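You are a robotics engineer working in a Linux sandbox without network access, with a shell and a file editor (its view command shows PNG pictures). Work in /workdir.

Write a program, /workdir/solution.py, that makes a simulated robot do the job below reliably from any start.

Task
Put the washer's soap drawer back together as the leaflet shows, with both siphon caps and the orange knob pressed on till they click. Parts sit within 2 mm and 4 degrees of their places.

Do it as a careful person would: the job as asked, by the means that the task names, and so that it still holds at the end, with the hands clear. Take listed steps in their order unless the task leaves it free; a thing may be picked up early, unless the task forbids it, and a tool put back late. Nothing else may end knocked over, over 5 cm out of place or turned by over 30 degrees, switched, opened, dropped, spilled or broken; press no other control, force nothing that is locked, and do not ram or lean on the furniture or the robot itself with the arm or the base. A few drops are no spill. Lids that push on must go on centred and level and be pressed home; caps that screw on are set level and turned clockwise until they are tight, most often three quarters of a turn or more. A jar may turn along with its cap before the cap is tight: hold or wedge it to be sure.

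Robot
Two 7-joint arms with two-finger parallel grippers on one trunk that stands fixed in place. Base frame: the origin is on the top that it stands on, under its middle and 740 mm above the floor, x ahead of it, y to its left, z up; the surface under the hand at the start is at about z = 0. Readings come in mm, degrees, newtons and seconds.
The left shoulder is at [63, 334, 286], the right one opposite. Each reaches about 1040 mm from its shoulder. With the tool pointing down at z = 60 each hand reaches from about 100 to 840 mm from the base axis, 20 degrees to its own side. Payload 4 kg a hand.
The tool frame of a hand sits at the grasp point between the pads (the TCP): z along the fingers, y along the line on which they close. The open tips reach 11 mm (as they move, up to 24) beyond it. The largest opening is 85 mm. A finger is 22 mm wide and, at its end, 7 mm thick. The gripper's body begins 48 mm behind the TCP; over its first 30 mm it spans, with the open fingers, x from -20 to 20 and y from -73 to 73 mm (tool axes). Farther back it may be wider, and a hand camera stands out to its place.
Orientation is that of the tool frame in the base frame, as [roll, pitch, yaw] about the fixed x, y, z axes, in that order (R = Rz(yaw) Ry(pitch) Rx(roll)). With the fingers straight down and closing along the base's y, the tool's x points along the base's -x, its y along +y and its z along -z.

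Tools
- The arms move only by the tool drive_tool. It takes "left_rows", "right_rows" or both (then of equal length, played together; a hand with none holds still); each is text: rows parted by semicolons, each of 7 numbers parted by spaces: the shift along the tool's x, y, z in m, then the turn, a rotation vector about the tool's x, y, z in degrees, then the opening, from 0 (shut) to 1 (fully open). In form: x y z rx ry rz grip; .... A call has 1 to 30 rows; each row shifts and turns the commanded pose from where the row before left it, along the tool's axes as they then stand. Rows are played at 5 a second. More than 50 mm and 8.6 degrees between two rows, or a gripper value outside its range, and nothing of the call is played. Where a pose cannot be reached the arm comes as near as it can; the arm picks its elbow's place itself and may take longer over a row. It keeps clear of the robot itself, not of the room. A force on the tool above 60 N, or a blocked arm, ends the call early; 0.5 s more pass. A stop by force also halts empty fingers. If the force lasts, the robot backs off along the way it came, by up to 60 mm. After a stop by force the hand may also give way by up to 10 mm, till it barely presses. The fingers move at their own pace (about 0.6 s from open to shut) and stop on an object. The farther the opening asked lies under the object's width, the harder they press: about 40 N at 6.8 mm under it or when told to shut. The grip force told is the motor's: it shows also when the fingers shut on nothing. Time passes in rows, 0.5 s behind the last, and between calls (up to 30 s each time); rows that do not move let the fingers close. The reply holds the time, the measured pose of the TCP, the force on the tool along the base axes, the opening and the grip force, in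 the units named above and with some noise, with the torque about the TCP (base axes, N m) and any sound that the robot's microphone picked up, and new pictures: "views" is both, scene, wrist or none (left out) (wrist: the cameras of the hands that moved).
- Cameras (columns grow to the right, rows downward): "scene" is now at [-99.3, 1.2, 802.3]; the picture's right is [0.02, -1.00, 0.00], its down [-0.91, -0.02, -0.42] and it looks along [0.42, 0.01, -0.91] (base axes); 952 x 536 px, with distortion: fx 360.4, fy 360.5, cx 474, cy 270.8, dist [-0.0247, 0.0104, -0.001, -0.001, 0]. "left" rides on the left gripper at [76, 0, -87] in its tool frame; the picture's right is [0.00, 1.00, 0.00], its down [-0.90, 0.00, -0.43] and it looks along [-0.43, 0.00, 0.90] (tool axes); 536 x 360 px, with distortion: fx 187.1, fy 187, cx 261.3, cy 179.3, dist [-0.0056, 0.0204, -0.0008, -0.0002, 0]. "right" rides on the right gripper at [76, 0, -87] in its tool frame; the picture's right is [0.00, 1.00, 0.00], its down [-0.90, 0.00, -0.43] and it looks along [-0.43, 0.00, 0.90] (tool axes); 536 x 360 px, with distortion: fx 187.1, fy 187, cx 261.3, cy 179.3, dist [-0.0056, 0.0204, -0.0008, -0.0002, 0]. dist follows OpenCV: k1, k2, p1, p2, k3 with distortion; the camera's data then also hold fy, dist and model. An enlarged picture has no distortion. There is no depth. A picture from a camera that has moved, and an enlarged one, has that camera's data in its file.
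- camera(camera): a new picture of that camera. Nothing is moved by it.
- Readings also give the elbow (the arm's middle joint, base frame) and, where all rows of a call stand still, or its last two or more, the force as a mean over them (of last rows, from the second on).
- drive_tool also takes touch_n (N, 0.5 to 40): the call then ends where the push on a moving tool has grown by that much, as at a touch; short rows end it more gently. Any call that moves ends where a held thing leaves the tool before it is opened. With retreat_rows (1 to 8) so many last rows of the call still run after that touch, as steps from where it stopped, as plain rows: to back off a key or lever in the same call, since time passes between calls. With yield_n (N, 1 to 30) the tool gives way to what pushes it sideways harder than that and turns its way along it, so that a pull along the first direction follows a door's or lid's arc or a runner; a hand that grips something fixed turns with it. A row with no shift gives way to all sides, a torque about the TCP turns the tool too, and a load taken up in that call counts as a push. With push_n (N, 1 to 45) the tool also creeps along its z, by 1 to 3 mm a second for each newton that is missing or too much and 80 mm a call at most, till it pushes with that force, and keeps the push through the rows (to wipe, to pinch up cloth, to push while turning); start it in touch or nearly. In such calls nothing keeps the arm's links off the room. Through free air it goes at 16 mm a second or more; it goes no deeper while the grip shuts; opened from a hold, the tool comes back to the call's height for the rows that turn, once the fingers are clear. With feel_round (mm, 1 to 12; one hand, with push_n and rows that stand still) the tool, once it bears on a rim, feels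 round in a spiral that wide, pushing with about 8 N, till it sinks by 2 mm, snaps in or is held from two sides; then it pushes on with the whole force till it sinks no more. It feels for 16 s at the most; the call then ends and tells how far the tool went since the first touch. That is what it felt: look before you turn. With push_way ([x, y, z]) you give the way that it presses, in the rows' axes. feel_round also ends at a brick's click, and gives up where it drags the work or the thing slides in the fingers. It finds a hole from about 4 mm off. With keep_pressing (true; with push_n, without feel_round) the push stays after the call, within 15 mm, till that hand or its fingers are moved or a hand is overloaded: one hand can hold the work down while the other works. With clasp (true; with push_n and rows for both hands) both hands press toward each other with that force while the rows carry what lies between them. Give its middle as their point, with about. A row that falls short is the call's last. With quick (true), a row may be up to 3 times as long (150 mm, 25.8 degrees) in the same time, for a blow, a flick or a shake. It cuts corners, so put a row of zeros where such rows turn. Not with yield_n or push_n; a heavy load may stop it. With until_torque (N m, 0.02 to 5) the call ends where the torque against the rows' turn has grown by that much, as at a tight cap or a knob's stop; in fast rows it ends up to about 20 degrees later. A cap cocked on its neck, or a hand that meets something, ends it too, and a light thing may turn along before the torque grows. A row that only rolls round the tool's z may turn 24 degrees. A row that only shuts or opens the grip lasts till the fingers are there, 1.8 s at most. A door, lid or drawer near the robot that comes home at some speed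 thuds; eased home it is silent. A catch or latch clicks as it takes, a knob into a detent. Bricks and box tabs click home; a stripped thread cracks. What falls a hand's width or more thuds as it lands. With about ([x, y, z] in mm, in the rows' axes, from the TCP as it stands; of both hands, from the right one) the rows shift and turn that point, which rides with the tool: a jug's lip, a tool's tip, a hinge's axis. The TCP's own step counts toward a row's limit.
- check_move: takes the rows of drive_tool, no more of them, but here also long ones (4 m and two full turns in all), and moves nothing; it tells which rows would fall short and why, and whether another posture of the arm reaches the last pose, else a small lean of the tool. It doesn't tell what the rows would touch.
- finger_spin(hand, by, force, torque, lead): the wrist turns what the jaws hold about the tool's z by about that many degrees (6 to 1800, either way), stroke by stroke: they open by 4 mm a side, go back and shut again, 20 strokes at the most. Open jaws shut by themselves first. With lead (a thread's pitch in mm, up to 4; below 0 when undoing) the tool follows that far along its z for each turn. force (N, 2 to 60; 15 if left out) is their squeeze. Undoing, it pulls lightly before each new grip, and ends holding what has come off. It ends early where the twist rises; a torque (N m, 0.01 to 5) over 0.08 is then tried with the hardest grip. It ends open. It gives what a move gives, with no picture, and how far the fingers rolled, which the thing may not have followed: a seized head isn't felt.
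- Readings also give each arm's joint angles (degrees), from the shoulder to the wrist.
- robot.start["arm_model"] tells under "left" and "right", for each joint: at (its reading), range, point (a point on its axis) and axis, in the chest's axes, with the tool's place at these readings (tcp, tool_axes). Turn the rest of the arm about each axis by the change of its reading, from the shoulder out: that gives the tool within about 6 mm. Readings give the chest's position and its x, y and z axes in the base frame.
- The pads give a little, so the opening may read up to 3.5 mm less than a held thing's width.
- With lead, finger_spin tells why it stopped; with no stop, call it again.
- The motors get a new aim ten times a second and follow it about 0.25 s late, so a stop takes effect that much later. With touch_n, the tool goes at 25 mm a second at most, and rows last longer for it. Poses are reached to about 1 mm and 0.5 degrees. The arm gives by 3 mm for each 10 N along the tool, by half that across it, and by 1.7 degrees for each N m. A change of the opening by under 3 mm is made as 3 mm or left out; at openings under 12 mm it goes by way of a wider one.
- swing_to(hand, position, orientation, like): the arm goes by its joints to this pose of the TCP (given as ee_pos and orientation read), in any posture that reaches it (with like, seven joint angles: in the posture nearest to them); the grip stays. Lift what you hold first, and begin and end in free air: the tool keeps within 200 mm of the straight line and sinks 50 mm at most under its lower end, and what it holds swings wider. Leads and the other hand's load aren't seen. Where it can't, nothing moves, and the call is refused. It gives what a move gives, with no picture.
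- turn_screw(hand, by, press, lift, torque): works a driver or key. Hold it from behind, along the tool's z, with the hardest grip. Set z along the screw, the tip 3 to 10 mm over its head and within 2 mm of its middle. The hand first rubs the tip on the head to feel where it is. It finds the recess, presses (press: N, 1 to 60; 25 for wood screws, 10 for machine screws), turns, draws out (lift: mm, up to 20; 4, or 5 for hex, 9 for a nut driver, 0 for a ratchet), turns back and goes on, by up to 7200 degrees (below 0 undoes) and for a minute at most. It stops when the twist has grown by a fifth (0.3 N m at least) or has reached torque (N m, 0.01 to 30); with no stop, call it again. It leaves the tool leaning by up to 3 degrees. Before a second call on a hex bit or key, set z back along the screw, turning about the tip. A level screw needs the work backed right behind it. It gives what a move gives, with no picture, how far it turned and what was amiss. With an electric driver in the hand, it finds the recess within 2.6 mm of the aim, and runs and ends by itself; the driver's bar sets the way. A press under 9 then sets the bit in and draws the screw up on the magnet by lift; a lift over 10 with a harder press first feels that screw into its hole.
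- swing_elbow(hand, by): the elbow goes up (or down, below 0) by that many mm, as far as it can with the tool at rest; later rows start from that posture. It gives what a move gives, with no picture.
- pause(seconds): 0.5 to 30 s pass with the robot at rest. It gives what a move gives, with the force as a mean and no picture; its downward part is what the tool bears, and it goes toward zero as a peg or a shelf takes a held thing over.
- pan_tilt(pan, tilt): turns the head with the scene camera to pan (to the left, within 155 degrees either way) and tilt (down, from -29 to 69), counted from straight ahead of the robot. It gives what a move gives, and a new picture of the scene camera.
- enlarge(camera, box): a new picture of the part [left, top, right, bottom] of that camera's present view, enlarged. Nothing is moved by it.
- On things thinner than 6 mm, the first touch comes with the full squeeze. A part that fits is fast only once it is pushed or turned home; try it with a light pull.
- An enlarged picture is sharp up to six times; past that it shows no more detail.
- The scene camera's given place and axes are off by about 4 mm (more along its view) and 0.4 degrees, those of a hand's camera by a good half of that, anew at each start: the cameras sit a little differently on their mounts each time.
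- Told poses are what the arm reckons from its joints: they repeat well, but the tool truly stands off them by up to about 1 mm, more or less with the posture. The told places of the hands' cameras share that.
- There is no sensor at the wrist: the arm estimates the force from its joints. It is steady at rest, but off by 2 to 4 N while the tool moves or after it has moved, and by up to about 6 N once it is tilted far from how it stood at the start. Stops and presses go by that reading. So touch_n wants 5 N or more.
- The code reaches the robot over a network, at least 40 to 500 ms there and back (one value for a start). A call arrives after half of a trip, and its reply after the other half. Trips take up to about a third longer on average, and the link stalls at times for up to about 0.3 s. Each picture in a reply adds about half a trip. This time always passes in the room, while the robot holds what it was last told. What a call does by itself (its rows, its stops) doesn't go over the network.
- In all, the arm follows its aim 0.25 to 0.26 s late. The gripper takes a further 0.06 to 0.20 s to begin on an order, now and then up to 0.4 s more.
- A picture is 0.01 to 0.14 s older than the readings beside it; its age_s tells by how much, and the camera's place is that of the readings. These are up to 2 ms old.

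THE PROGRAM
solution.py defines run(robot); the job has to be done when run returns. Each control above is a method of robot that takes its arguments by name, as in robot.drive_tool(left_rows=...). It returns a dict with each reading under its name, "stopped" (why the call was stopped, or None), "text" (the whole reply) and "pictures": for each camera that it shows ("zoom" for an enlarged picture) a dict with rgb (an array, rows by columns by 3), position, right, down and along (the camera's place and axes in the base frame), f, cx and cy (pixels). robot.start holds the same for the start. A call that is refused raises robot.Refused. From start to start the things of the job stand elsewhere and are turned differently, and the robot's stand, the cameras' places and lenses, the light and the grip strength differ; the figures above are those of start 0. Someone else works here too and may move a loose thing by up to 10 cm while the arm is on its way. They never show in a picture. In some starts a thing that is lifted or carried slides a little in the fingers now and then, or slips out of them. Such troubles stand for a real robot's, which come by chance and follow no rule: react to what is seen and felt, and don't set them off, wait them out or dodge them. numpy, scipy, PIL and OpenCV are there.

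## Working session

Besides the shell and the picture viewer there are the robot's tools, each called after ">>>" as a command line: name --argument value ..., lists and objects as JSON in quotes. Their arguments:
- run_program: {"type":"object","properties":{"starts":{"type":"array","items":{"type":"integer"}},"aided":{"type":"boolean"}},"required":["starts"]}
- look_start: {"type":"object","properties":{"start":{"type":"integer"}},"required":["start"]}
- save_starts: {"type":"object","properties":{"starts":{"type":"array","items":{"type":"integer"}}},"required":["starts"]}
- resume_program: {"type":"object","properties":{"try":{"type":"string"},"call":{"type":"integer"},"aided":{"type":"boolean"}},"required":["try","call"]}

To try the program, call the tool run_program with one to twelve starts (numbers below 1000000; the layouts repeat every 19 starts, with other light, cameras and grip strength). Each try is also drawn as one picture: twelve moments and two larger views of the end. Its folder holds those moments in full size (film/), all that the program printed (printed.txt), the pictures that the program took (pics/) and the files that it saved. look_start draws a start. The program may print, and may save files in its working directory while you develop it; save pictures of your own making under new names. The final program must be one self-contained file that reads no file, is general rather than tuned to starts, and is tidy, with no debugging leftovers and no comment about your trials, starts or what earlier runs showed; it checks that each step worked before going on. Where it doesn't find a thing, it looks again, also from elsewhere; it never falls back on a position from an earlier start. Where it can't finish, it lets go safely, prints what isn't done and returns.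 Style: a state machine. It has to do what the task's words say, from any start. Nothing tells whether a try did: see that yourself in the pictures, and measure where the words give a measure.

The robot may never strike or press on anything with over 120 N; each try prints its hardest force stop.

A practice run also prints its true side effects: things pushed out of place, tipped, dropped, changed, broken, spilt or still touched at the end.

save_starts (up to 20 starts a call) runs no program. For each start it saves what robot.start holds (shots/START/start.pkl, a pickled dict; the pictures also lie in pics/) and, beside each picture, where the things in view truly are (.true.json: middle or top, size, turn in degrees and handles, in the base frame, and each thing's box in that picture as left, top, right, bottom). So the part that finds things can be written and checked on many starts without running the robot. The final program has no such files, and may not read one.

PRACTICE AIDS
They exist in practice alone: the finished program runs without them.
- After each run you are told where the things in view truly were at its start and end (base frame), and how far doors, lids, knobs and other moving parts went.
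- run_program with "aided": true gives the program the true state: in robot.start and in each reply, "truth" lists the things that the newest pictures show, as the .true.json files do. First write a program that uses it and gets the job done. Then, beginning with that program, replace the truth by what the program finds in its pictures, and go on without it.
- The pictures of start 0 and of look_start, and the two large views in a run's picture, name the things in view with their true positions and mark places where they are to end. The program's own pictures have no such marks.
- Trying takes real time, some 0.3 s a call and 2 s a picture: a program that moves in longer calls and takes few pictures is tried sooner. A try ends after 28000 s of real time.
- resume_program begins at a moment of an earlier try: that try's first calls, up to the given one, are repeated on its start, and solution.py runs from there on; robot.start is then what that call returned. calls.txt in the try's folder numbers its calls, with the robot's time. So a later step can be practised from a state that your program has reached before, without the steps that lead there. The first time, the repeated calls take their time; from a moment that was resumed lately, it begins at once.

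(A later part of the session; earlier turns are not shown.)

View /workdir/v/m0.png

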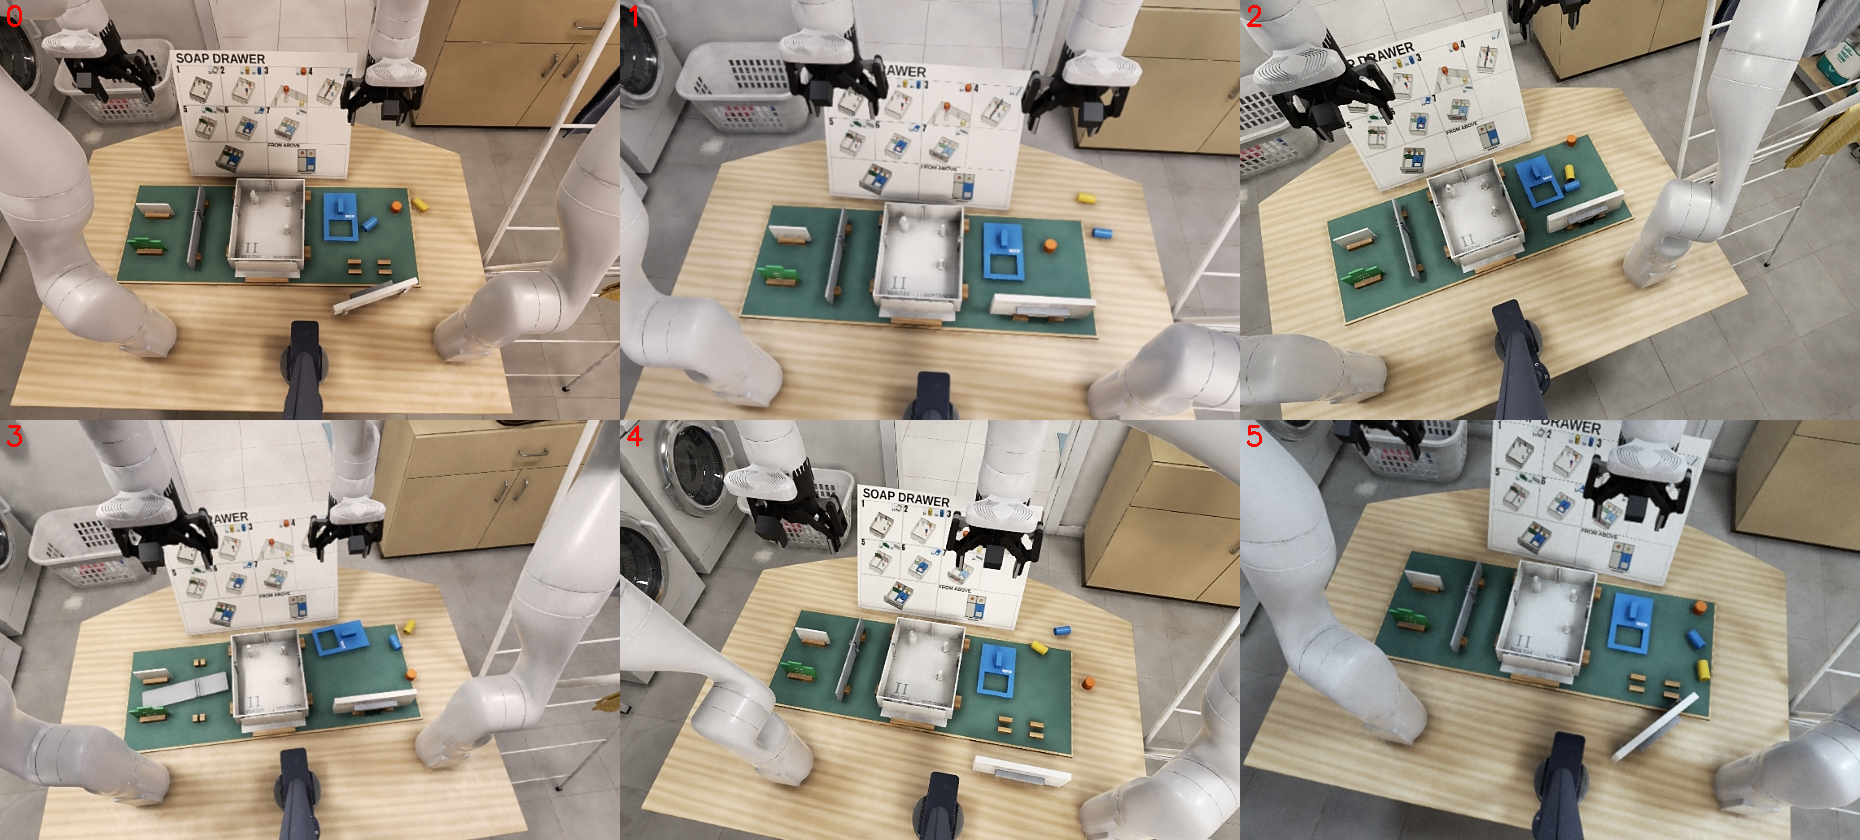

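View /workdir/v/m1.png

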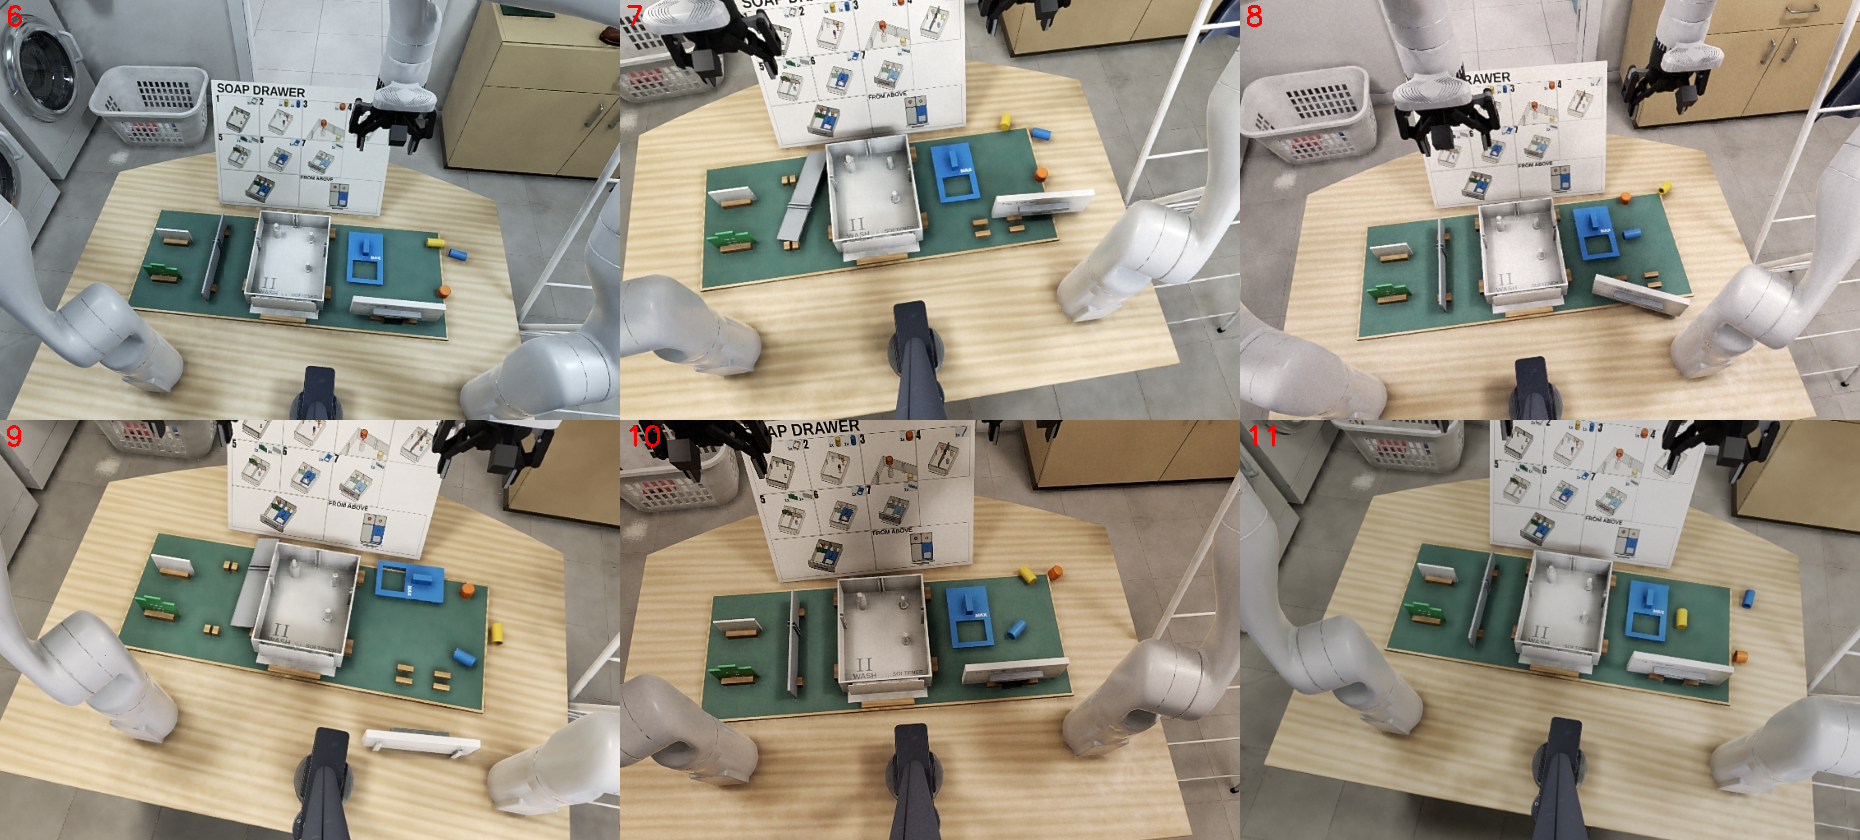

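View /workdir/v/m2.png

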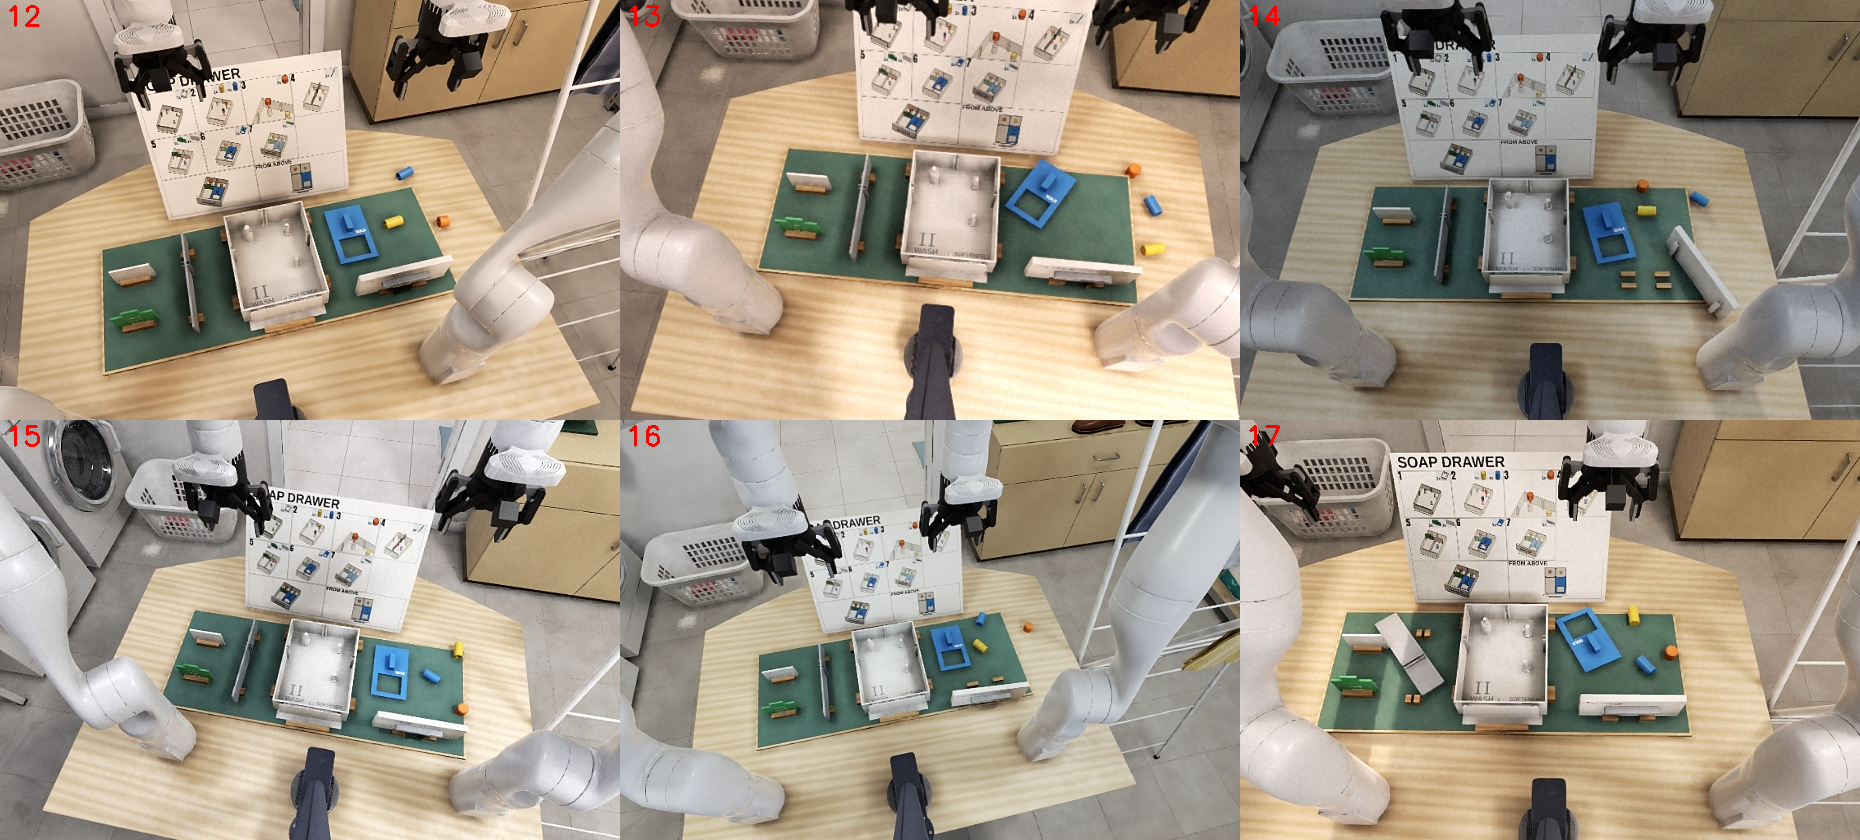

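```bash
cd /workdir && cat > solution.py << 'EOF'
import numpy as np, cv2
from scipy.spatial.transform import Rotation as Rot
def save(name,p):
    cv2.imwrite(name+'.png', p['rgb'][:,:,::-1])
    print(name,{k:(np.round(v,4).tolist() if k!='rgb' and k!='model' else (v.shape if k=='rgb' else v)) for k,v in p.items()})
def proj(p,X):
    d=np.array(X,float)-p['position']
    z=d@p['along']
    return p['cx']+p['f']*(d@p['right'])/z, p['cy']+p['f']*(d@p['down'])/z
def run(robot):
    r=robot.swing_to(hand='left',position=[350,450,300],orientation=[180,0,180])
    r=robot.swing_to(hand='right',position=[350,-450,300],orientation=[180,0,180])
    print(r['text'])
    r=robot.pan_tilt(pan=3,tilt=50)
    p=r['pictures']['scene']
    save('scene',p)
    print(r['text'])
    pts=np.array([proj(p,[500,260,0]),proj(p,[500,-160,0]),proj(p,[680,260,270]),proj(p,[680,-160,270])])
    l,t=pts.min(0); rr,b=pts.max(0)
    r=robot.enlarge(camera='scene',box=[int(l),int(t),int(rr),int(b)])
    print(r['text'])
    save('leaf',r['pictures']['zoom'])
    w=(rr-l)/2;h=(b-t)/2
    for i in range(2):
        for j in range(2):
            r=robot.enlarge(camera='scene',box=[int(l+i*w),int(t+j*h),int(l+i*w+w),int(t+j*h+h)])
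            save(f'leaf{i}{j}',r['pictures']['zoom'])
    for n,X,s in (('tub',[319,40,37],75),('left',[320,270,34],75),('right',[330,-230,30],90)):
        u,v=proj(p,X)
        r=robot.enlarge(camera='scene',box=[int(u-s),int(v-s*.8),int(u+s),int(v+s*.8)])
        save(n,r['pictures']['zoom'])
EOF
```

```text
(no output)
```

>>> run_program --starts '[1]'

```text
start 1: the program ran to its end; ended at 12 s after 11 calls; force stops 0; side effects: airer is still touched; picture: runs/003_start1/film.png
truly, at the start (base frame, mm): long grey divider middle [320.0, 215.0, 34.0], turned -90.0 degrees; short white divider middle [365.0, 325.0, 34.0], turned -90.0 degrees; green liquid gate middle [265.0, 325.0, 41.0], turned -90.0 degrees; blue softener cover middle [362.0, -135.0, 23.0], turned -90.0 degrees; white drawer front middle [222.0, -200.0, 45.0], turned -90.0 degrees; blue siphon cap middle [424.0, -358.0, 10.0], turned -94.0 degrees; yellow siphon cap middle [518.0, -335.0, 10.0], turned 172.0 degrees; orange release knob middle [377.0, -236.0, 20.0], turned 26.0 degrees; soap drawer leaflet middle [581.0, 54.0, 133.0], turned -92.0 degrees; soap drawer tub middle [319.0, 40.0, 37.0], turned -90.0 degrees; green work board middle [320.0, 40.0, 12.0], turned -90.0 degrees
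truly, at the end (base frame, mm): long grey divider middle [320.0, 215.0, 34.0], turned -90.0 degrees; short white divider middle [365.0, 325.0, 34.0], turned -90.0 degrees; green liquid gate middle [265.0, 325.0, 41.0], turned -90.0 degrees; blue softener cover middle [362.0, -135.0, 23.0], turned -90.0 degrees; white drawer front middle [222.0, -200.0, 45.0], turned -90.0 degrees; blue siphon cap middle [424.0, -358.0, 10.0], turned -94.0 degrees; yellow siphon cap middle [518.0, -335.0, 10.0], turned 172.0 degrees; orange release knob middle [377.0, -236.0, 20.0], turned 26.0 degrees
 0.2, 0.03]
left_width: 85.1
left_gripper_force: 0.1
left_joint angles: [94.6, -46.7, 65.1, 107.6, 41.7, 94.7, 145.7]
left_elbow: [93.2, 630.9, 579.0]
right_ee_pos: [339.1, -369.5, 448.1]
right_orientation: [-168.5, 21.6, 177.0]
right_force: [1.5, 1.2, 0.4]
right_torque: [-0.06, 0.18, -0.21]
right_width: 85.1
right_gripper_force: 0.1
right_joint angles: [54.2, -23.3, 23.4, 101.1, 30.7, 88.7, 145.7]
right_elbow: [-31.0, -465.9, 672.9]
the right upper arm leant on something, up to 7 N
chest position: [0.0, 0.1, 286.0]
chest axes: [[1.0, 0.0, 0.0001], [0.0, 1.0, -0.0001], [-0.0001, 0.0001, 1.0]]
head pan, tilt: [3.0, 50.1]
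stops so far: 1
3.62 times; it has an f, cx and cy of its own
leaf {'position': [-82.4, 4.1, 820.8], 'right': [0.0523, -0.9986, 0.0001], 'down': [-0.7664, -0.0402, -0.6411], 'along': [0.6402, 0.0335, -0.7675], 'f': 1526.4, 'cx': 484.7, 'cy': 405.3, 'age_s': 0.045, 'rgb': (537, 952, 3)}
leaf00 {'position': [-82.4, 4.1, 820.8], 'right': [0.0523, -0.9986, 0.0001], 'down': [-0.7664, -0.0402, -0.6411], 'along': [0.6402, 0.0335, -0.7675], 'f': 3054.5, 'cx': 845.8, 'cy': 810.6, 'age_s': 0.046, 'rgb': (537, 952, 3)}
leaf01 {'position': [-82.4, 4.1, 820.8], 'right': [0.0523, -0.9986, 0.0001], 'down': [-0.7664, -0.0402, -0.6411], 'along': [0.6402, 0.0335, -0.7675], 'f': 3054.5, 'cx': 845.4, 'cy': 273.9, 'age_s': 0.047, 'rgb': (537, 952, 3)}
leaf10 {'position': [-82.4, 4.1, 820.8], 'right': [0.0523, -0.9986, 0.0001], 'down': [-0.7664, -0.0402, -0.6411], 'along': [0.6402, 0.0335, -0.7675], 'f': 3051.2, 'cx': 145.5, 'cy': 810.3, 'age_s': 0.041, 'rgb': (537, 952, 3)}
leaf11 {'position': [-82.4, 4.1, 820.8], 'right': [0.0523, -0.9986, 0.0001], 'down': [-0.7664, -0.0402, -0.6411], 'along': [0.6402, 0.0335, -0.7675], 'f': 3054.5, 'cx': 145.5, 'cy': 273.9, 'age_s': 0.032, 'rgb': (537, 952, 3)}
tub {'position': [-82.4, 4.1, 820.8], 'right': [0.0523, -0.9986, 0.0001], 'down': [-0.7664, -0.0402, -0.6411], 'along': [0.6402, 0.0335, -0.7675], 'f': 1874.4, 'cx': 511.3, 'cy': -152.2, 'age_s': 0.036, 'rgb': (537, 952, 3)}
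left {'position': [-82.4, 4.1, 820.8], 'right': [0.0523, -0.9986, 0.0001], 'down': [-0.7664, -0.0402, -0.6411], 'along': [0.6402, 0.0335, -0.7675], 'f': 1866.8, 'cx': 1005.5, 'cy': -129.2, 'age_s': 0.034, 'rgb': (537, 952, 3)}
right {'position': [-82.4, 4.1, 820.8], 'right': [0.0523, -0.9986, 0.0001], 'down': [-0.7664, -0.0402, -0.6411], 'along': [0.6402, 0.0335, -0.7675], 'f': 1550.6, 'cx': 15.2, 'cy': -92.8, 'age_s': 0.035, 'rgb': (537, 952, 3)}
```

```bash
cd /workdir && ls -R runs/003_start1; cat runs/003_start1/calls.txt; head -60 runs/003_start1/printed.txt
```

```text
runs/003_start1:
calls.txt
film
film.png
leaf.png
leaf00.png
leaf01.png
leaf10.png
leaf11.png
left.png
pics
printed.txt
right.png
scene.png
solution.py
tub.png

runs/003_start1/film:
00_0s.png
01_0s.png
02_5s.png
03_5s.png
04_5s.png
05_5s.png
06_10s.png
07_10s.png
08_10s.png
09_10s.png
10_12s.png
11_12s.png

runs/003_start1/pics:
000_left.json
000_left.png
000_right.json
000_right.png
000_scene.json
000_scene.png
004_scene.json
004_scene.png
005_zoom.json
005_zoom.png
006_zoom.json
006_zoom.png
007_zoom.json
007_zoom.png
008_zoom.json
008_zoom.png
009_zoom.json
009_zoom.png
010_zoom.json
010_zoom.png
011_zoom.json
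011_zoom.png
012_zoom.json
012_zoom.png
1 5.1 s swing_to
2 9.0 s swing_to
3 10.2 s pan_tilt
4 10.5 s enlarge
5 10.7 s enlarge
6 10.9 s enlarge
7 11.0 s enlarge
8 11.2 s enlarge
9 11.4 s enlarge
10 11.6 s enlarge
11 11.8 s enlarge
time_s: 9.0
left_ee_pos: [350.0, 450.0, 299.7]
left_orientation: [179.9, 0.3, 179.9]
left_force: [0.6, 1.0, 0.2]
left_torque: [-0.12, 0.2, 0.03]
left_width: 85.1
left_gripper_force: 0.1
left_joint angles: [94.6, -46.7, 65.1, 107.6, 41.7, 94.7, 145.7]
left_elbow: [93.2, 630.9, 579.0]
right_ee_pos: [339.1, -369.5, 448.1]
right_orientation: [-168.5, 21.6, 177.0]
right_force: [1.5, 1.2, 0.5]
right_torque: [-0.04, 0.18, -0.2]
right_width: 85.1
right_gripper_force: 0.1
right_joint angles: [54.2, -23.3, 23.4, 101.2, 30.7, 88.7, 145.7]
right_elbow: [-31.0, -465.9, 672.9]
the right upper arm leant on something, up to 27 N
chest position: [0.0, 0.1, 286.0]
chest axes: [[1.0, 0.0, 0.0001], [0.0, 1.0, -0.0002], [-0.0001, 0.0002, 1.0]]
head pan, tilt: [3.7, 61.1]
stops so far: 1
stopped (right hand): the arm was blocked; the commanded pose is now the measured one
scene {'position': [-82.5, 4.1, 820.8], 'right': [0.0523, -0.9986, 0.0001], 'down': [-0.7665, -0.0402, -0.641], 'along': [0.6402, 0.0335, -0.7675], 'f': 421.7, 'cx': 474.0, 'cy': 270.8, 'fy': 421.8, 'dist': [-0.0247, 0.0104, -0.001, -0.001, 0.0], 'model': 'radial', 'age_s': 0.024, 'rgb': (536, 952, 3)}
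time_s: 10.2
left_ee_pos: [350.0, 450.1, 299.7]
left_orientation: [179.9, 0.3, 179.9]
left_force: [0.6, 1.0, 0.2]
left_torque: [-0.11, 0.2, 0.03]
left_width: 85.1
left_gripper_force: 0.1
left_joint angles: [94.6, -46.7, 65.1, 107.6, 41.7, 94.7, 145.7]
left_elbow: [93.2, 630.9, 579.0]
right_ee_pos: [339.1, -369.5, 448.1]
right_orientation: [-168.5, 21.6, 177.0]
right_force: [1.5, 1.2, 0.4]
right_torque: [-0.06, 0.18, -0.21]
right_width: 85.1
right_gripper_force: 0.1
right_joint angles: [54.2, -23.3, 23.4, 101.1, 30.7, 88.7, 145.7]
right_elbow: [-31.0, -465.9, 672.9]
the right upper arm leant on something, up to 7 N
chest position: [0.0, 0.1, 286.0]
chest axes: [[1.0, 0.0, 0.0001], [0.0, 1.0, -0.0001], [-0.0001, 0.0001, 1.0]]
head pan, tilt: [3.0, 50.1]
stops so far: 1
3.62 times; it has an f, cx and cy of its own
leaf {'position': [-82.4, 4.1, 820.8], 'right': [0.0523, -0.9986, 0.0001], 'down': [-0.7664, -0.0402, -0.6411], 'along': [0.6402, 0.0335, -0.7675], 'f': 1526.4, 'cx': 484.7, 'cy': 405.3, 'age_s': 0.045, 'rgb': (537, 952, 3)}
leaf00 {'position': [-82.4, 4.1, 820.8], 'right': [0.0523, -0.9986, 0.0001], 'down': [-0.7664, -0.0402, -0.6411], 'along': [0.6402, 0.0335, -0.7675], 'f': 3054.5, 'cx': 845.8, 'cy': 810.6, 'age_s': 0.046, 'rgb': (537, 952, 3)}
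leaf01 {'position': [-82.4, 4.1, 820.8], 'right': [0.0523, -0.9986, 0.0001], 'down': [-0.7664, -0.0402, -0.6411], 'along': [0.6402, 0.0335, -0.7675], 'f': 3054.5, 'cx': 845.4, 'cy': 273.9, 'age_s': 0.047, 'rgb': (537, 952, 3)}
leaf10 {'position': [-82.4, 4.1, 820.8], 'right': [0.0523, -0.9986, 0.0001], 'down': [-0.7664, -0.0402, -0.6411], 'along': [0.6402, 0.0335, -0.7675], 'f': 3051.2, 'cx': 145.5, 'cy': 810.3, 'age_s': 0.041, 'rgb': (537, 952, 3)}
leaf11 {'position': [-82.4, 4.1, 820.8], 'right': [0.0523, -0.9986, 0.0001], 'down': [-0.7664, -0.0402, -0.6411], 'along': [0.6402, 0.0335, -0.7675], 'f': 3054.5, 'cx': 145.5, 'cy': 273.9, 'age_s': 0.032, 'rgb': (537, 952, 3)}
tub {'position': [-82.4, 4.1, 820.8], 'right': [0.0523, -0.9986, 0.0001], 'down': [-0.7664, -0.0402, -0.6411], 'along': [0.6402, 0.0335, -0.7675], 'f': 1874.4, 'cx': 511.3, 'cy': -152.2, 'age_s': 0.036, 'rgb': (537, 952, 3)}
left {'position': [-82.4, 4.1, 820.8], 'right': [0.0523, -0.9986, 0.0001], 'down': [-0.7664, -0.0402, -0.6411], 'along': [0.6402, 0.0335, -0.7675], 'f': 1866.8, 'cx': 1005.5, 'cy': -129.2, 'age_s': 0.034, 'rgb': (537, 952, 3)}
right {'position': [-82.4, 4.1, 820.8], 'right': [0.0523, -0.9986, 0.0001], 'down': [-0.7664, -0.0402, -0.6411], 'along': [0.6402, 0.0335, -0.7675], 'f': 1550.6, 'cx': 15.2, 'cy': -92.8, 'age_s': 0.035, 'rgb': (537, 952, 3)}
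```

View /workdir/runs/003_start1/film.png

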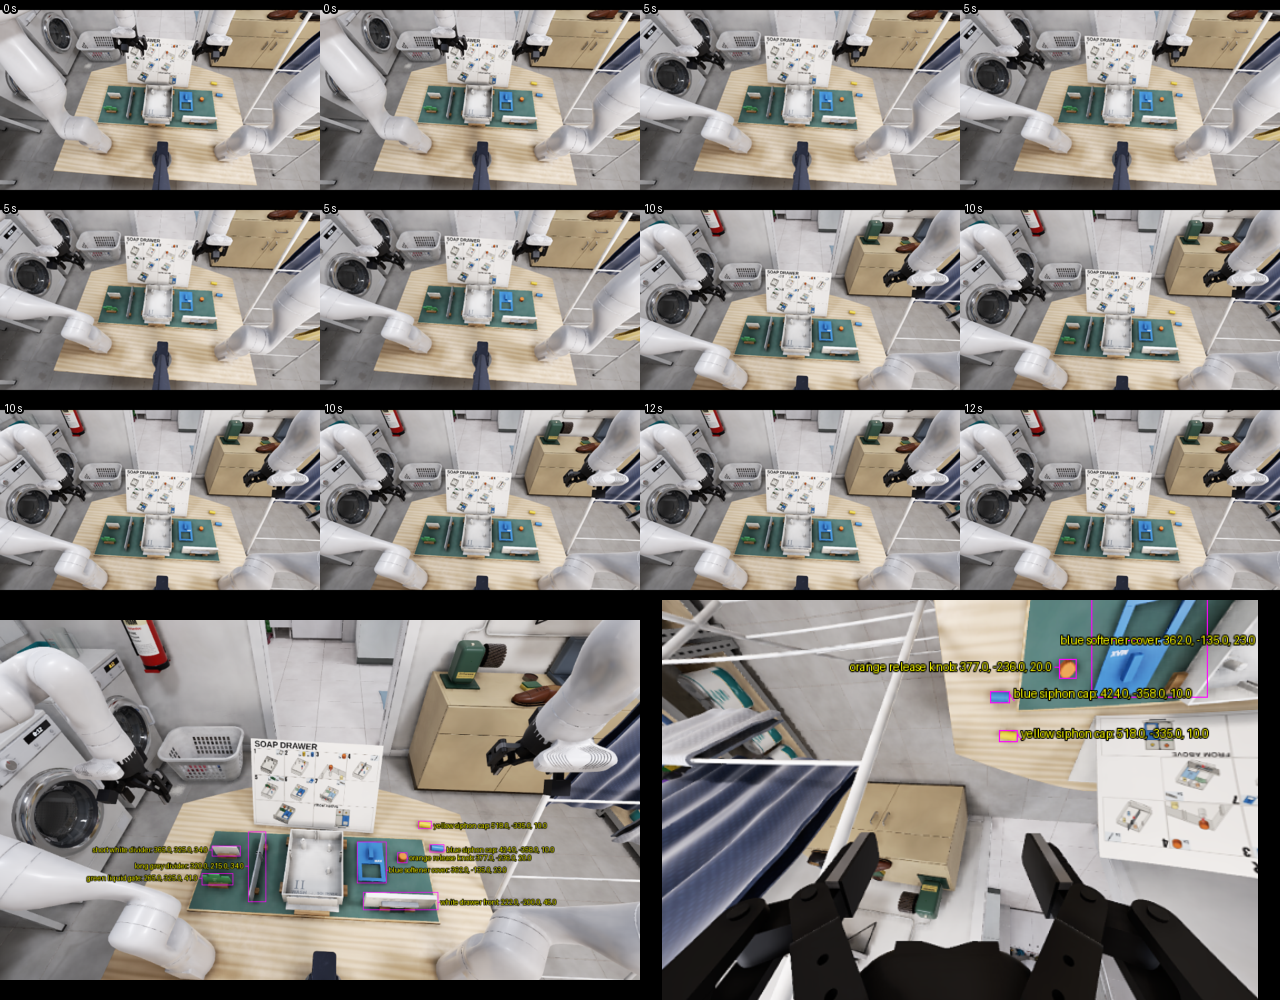

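View /workdir/runs/003_start1/leaf00.png

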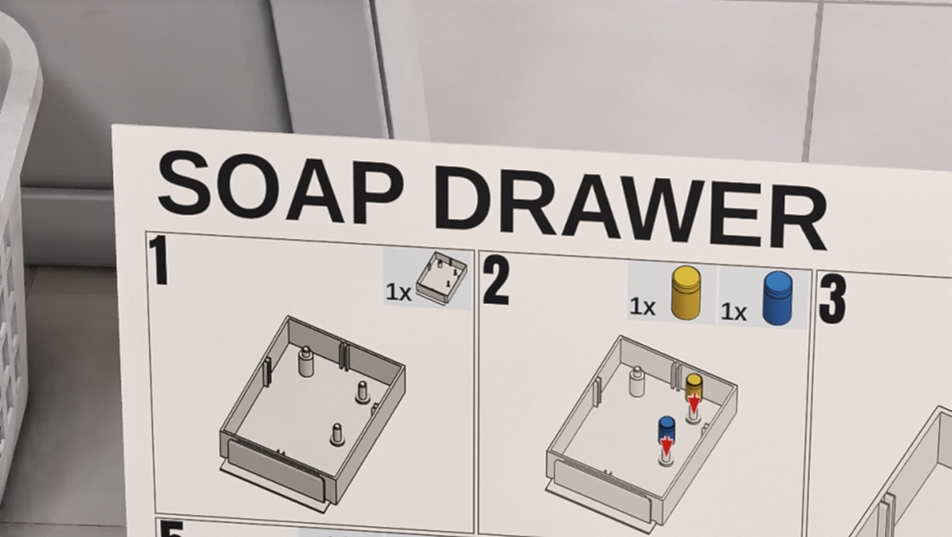

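View /workdir/runs/003_start1/leaf10.png

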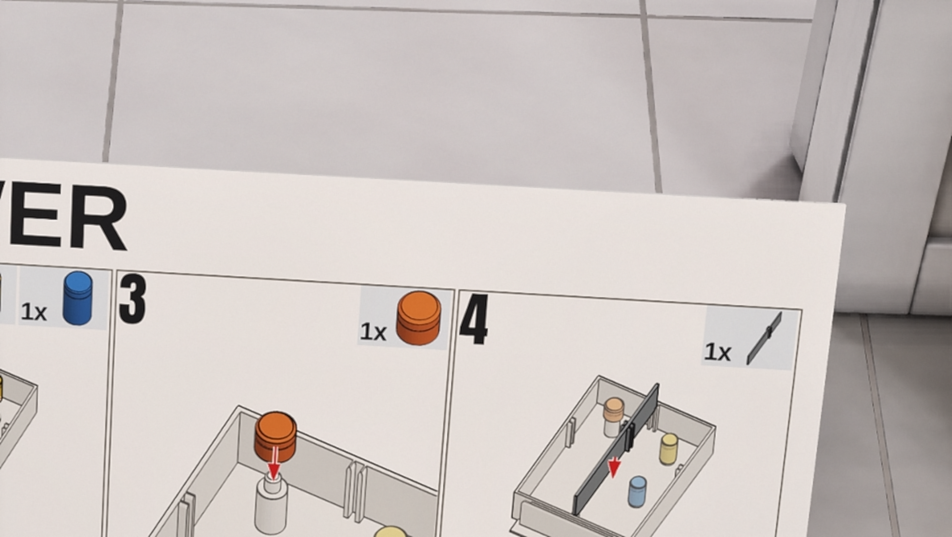

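View /workdir/runs/003_start1/leaf01.png

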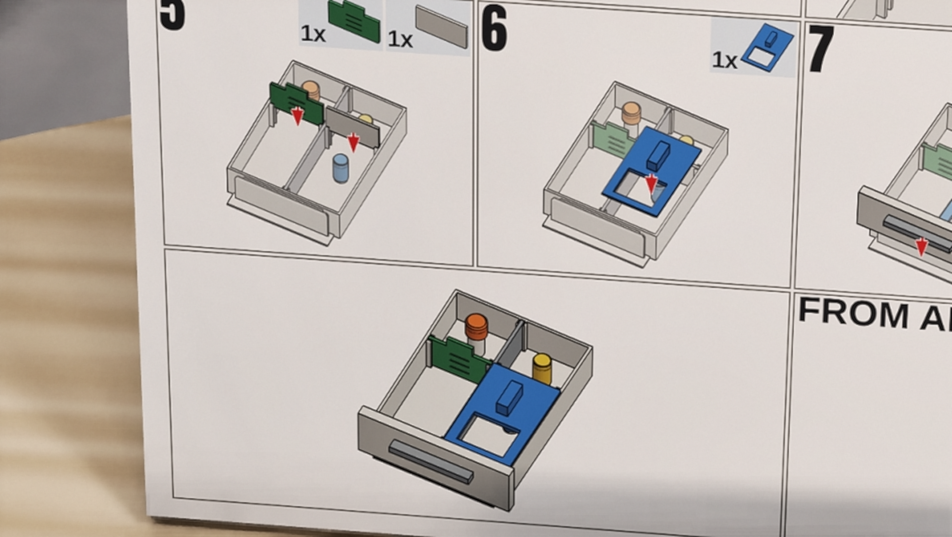

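View /workdir/runs/003_start1/leaf11.png

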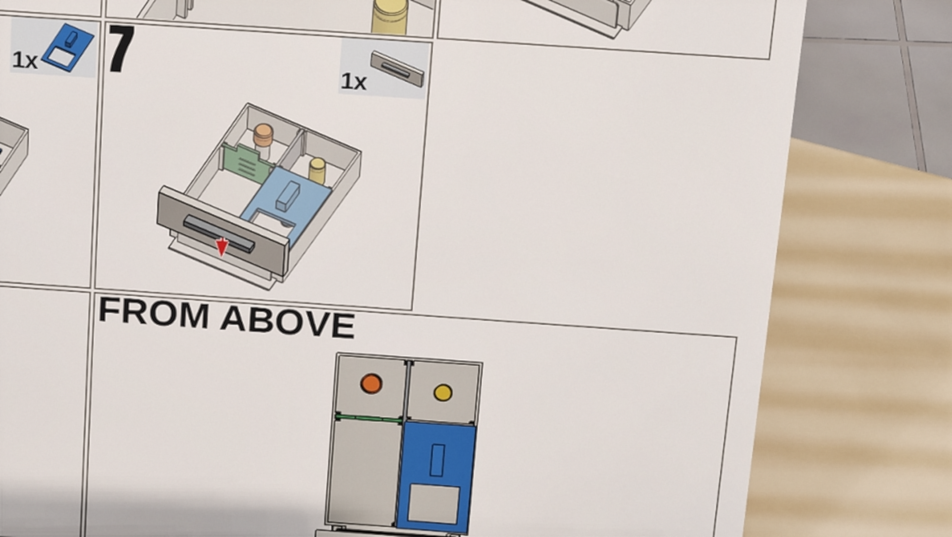

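View /workdir/runs/003_start1/tub.png

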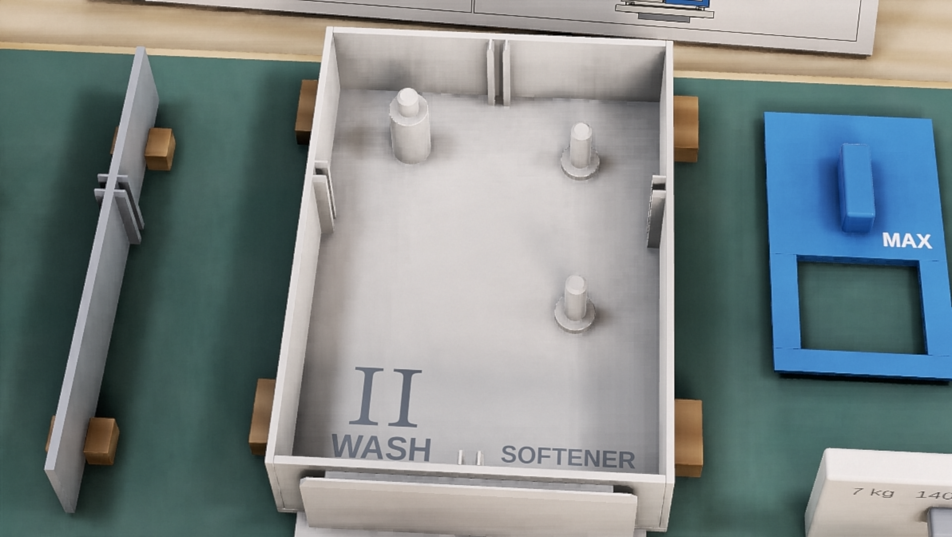

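View /workdir/runs/003_start1/left.png

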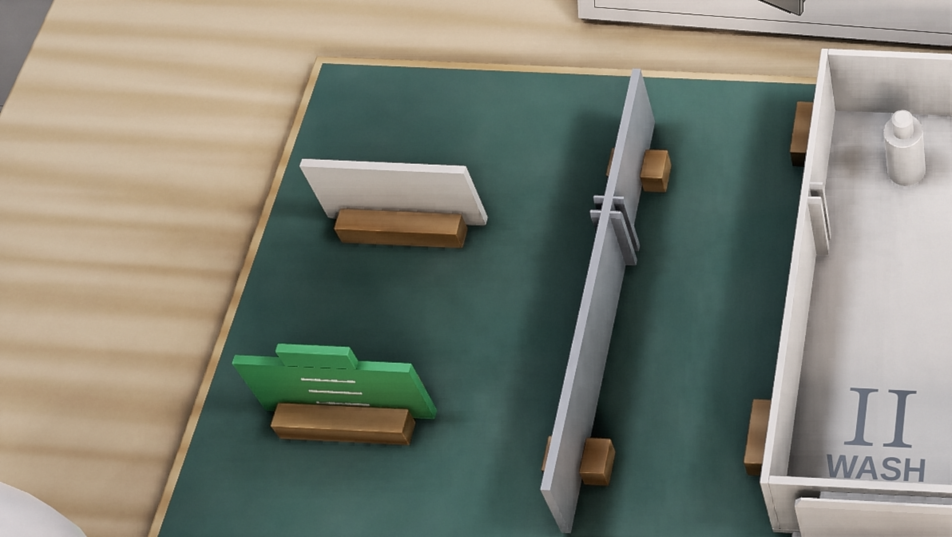

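View /workdir/runs/003_start1/right.png

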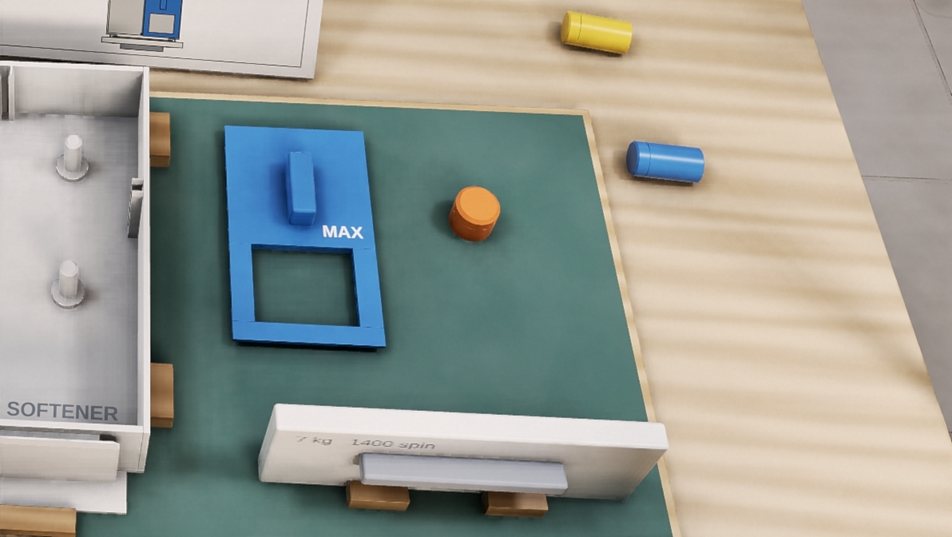

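```bash
cd /workdir && cat > util.py << 'EOF'
import numpy as np, cv2, pickle, json, glob, os
def loadstart(s): return pickle.load(open(f'/workdir/shots/{s}/start.pkl','rb'))
def loadpic(path):
    path=path.replace('.png','').replace('.json','')
    d=json.load(open(path+'.json'))
    for k in ('position','right','down','along','dist'):
        if k in d: d[k]=np.array(d[k],float)
    d['rgb']=cv2.imread(path+'.png')[:,:,::-1].copy()
    return d
def proj(p,X):
    d=np.asarray(X,float)-p['position']
    z=d@p['along']; x=(d@p['right'])/z; y=(d@p['down'])/z
    if 'dist' in p:
        k1,k2,p1,p2,k3=p['dist']; r2=x*x+y*y; f=1+k1*r2+k2*r2*r2+k3*r2**3
        x,y=x*f+2*p1*x*y+p2*(r2+2*x*x), y*f+p1*(r2+2*y*y)+2*p2*x*y
    return np.stack([p['cx']+p['f']*x,p['cy']+p.get('fy',p['f'])*y],-1)
def ray(p,uv):
    uv=np.asarray(uv,float)
    x=(uv[...,0]-p['cx'])/p['f']; y=(uv[...,1]-p['cy'])/p.get('fy',p['f'])
    if 'dist' in p:
        k1,k2,p1,p2,k3=p['dist']; x0,y0=x,y
        for _ in range(20):
            r2=x*x+y*y; f=1+k1*r2+k2*r2*r2+k3*r2**3
            x,y=(x0-2*p1*x*y-p2*(r2+2*x*x))/f,(y0-p1*(r2+2*y*y)-2*p2*x*y)/f
    d=x[...,None]*p['right']+y[...,None]*p['down']+p['along']
    return d/np.linalg.norm(d,axis=-1,keepdims=True)
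def onz(p,uv,z):
    d=ray(p,uv); t=(z-p['position'][2])/d[...,2]
    return p['position']+d*t[...,None]
def ortho(p,z,x0,x1,y0,y1,res):
    xs=np.arange(x1,x0,-res); ys=np.arange(y1,y0,-res)
    X,Y=np.meshgrid(xs,ys,indexing='ij')
    uv=proj(p,np.stack([X,Y,np.full_like(X,z,dtype=float)],-1)).astype(np.float32)
    return cv2.remap(p['rgb'],uv[...,0],uv[...,1],cv2.INTER_LINEAR)
def tri(ps,uvs):
    A=np.zeros((3,3));b=np.zeros(3)
    for p,uv in zip(ps,uvs):
        d=ray(p,uv);M=np.eye(3)-np.outer(d,d);A+=M;b+=M@p['position']
    X=np.linalg.solve(A,b)
    return X,[np.round(proj(p,X)-uv,1).tolist() for p,uv in zip(ps,uvs)]
def save(n,im): cv2.imwrite('/workdir/v/'+n+'.png',np.ascontiguousarray(im[:,:,::-1]) if im.ndim==3 else im)
def mosaic(ims,cols):
    h=max(i.shape[0] for i in ims);w=max(i.shape[1] for i in ims)
    rows=(len(ims)+cols-1)//cols
    M=np.zeros((rows*h,cols*w,3),np.uint8)
    for k,i in enumerate(ims):
        M[k//cols*h:k//cols*h+i.shape[0],k%cols*w:k%cols*w+i.shape[1]]=i
    return M
EOF
python3 -c "
from util import *
ims=[]
for s in range(19):
    p=loadstart(s)['pictures']['scene']
    im=ortho(p,0,-300,900,-1100,900,5.0).copy()
    cv2.putText(im,str(s),(5,25),0,0.9,(255,0,0),2)
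    ims.append(im)
save('a',mosaic(ims,4))
"
```

```text
(no output)
```

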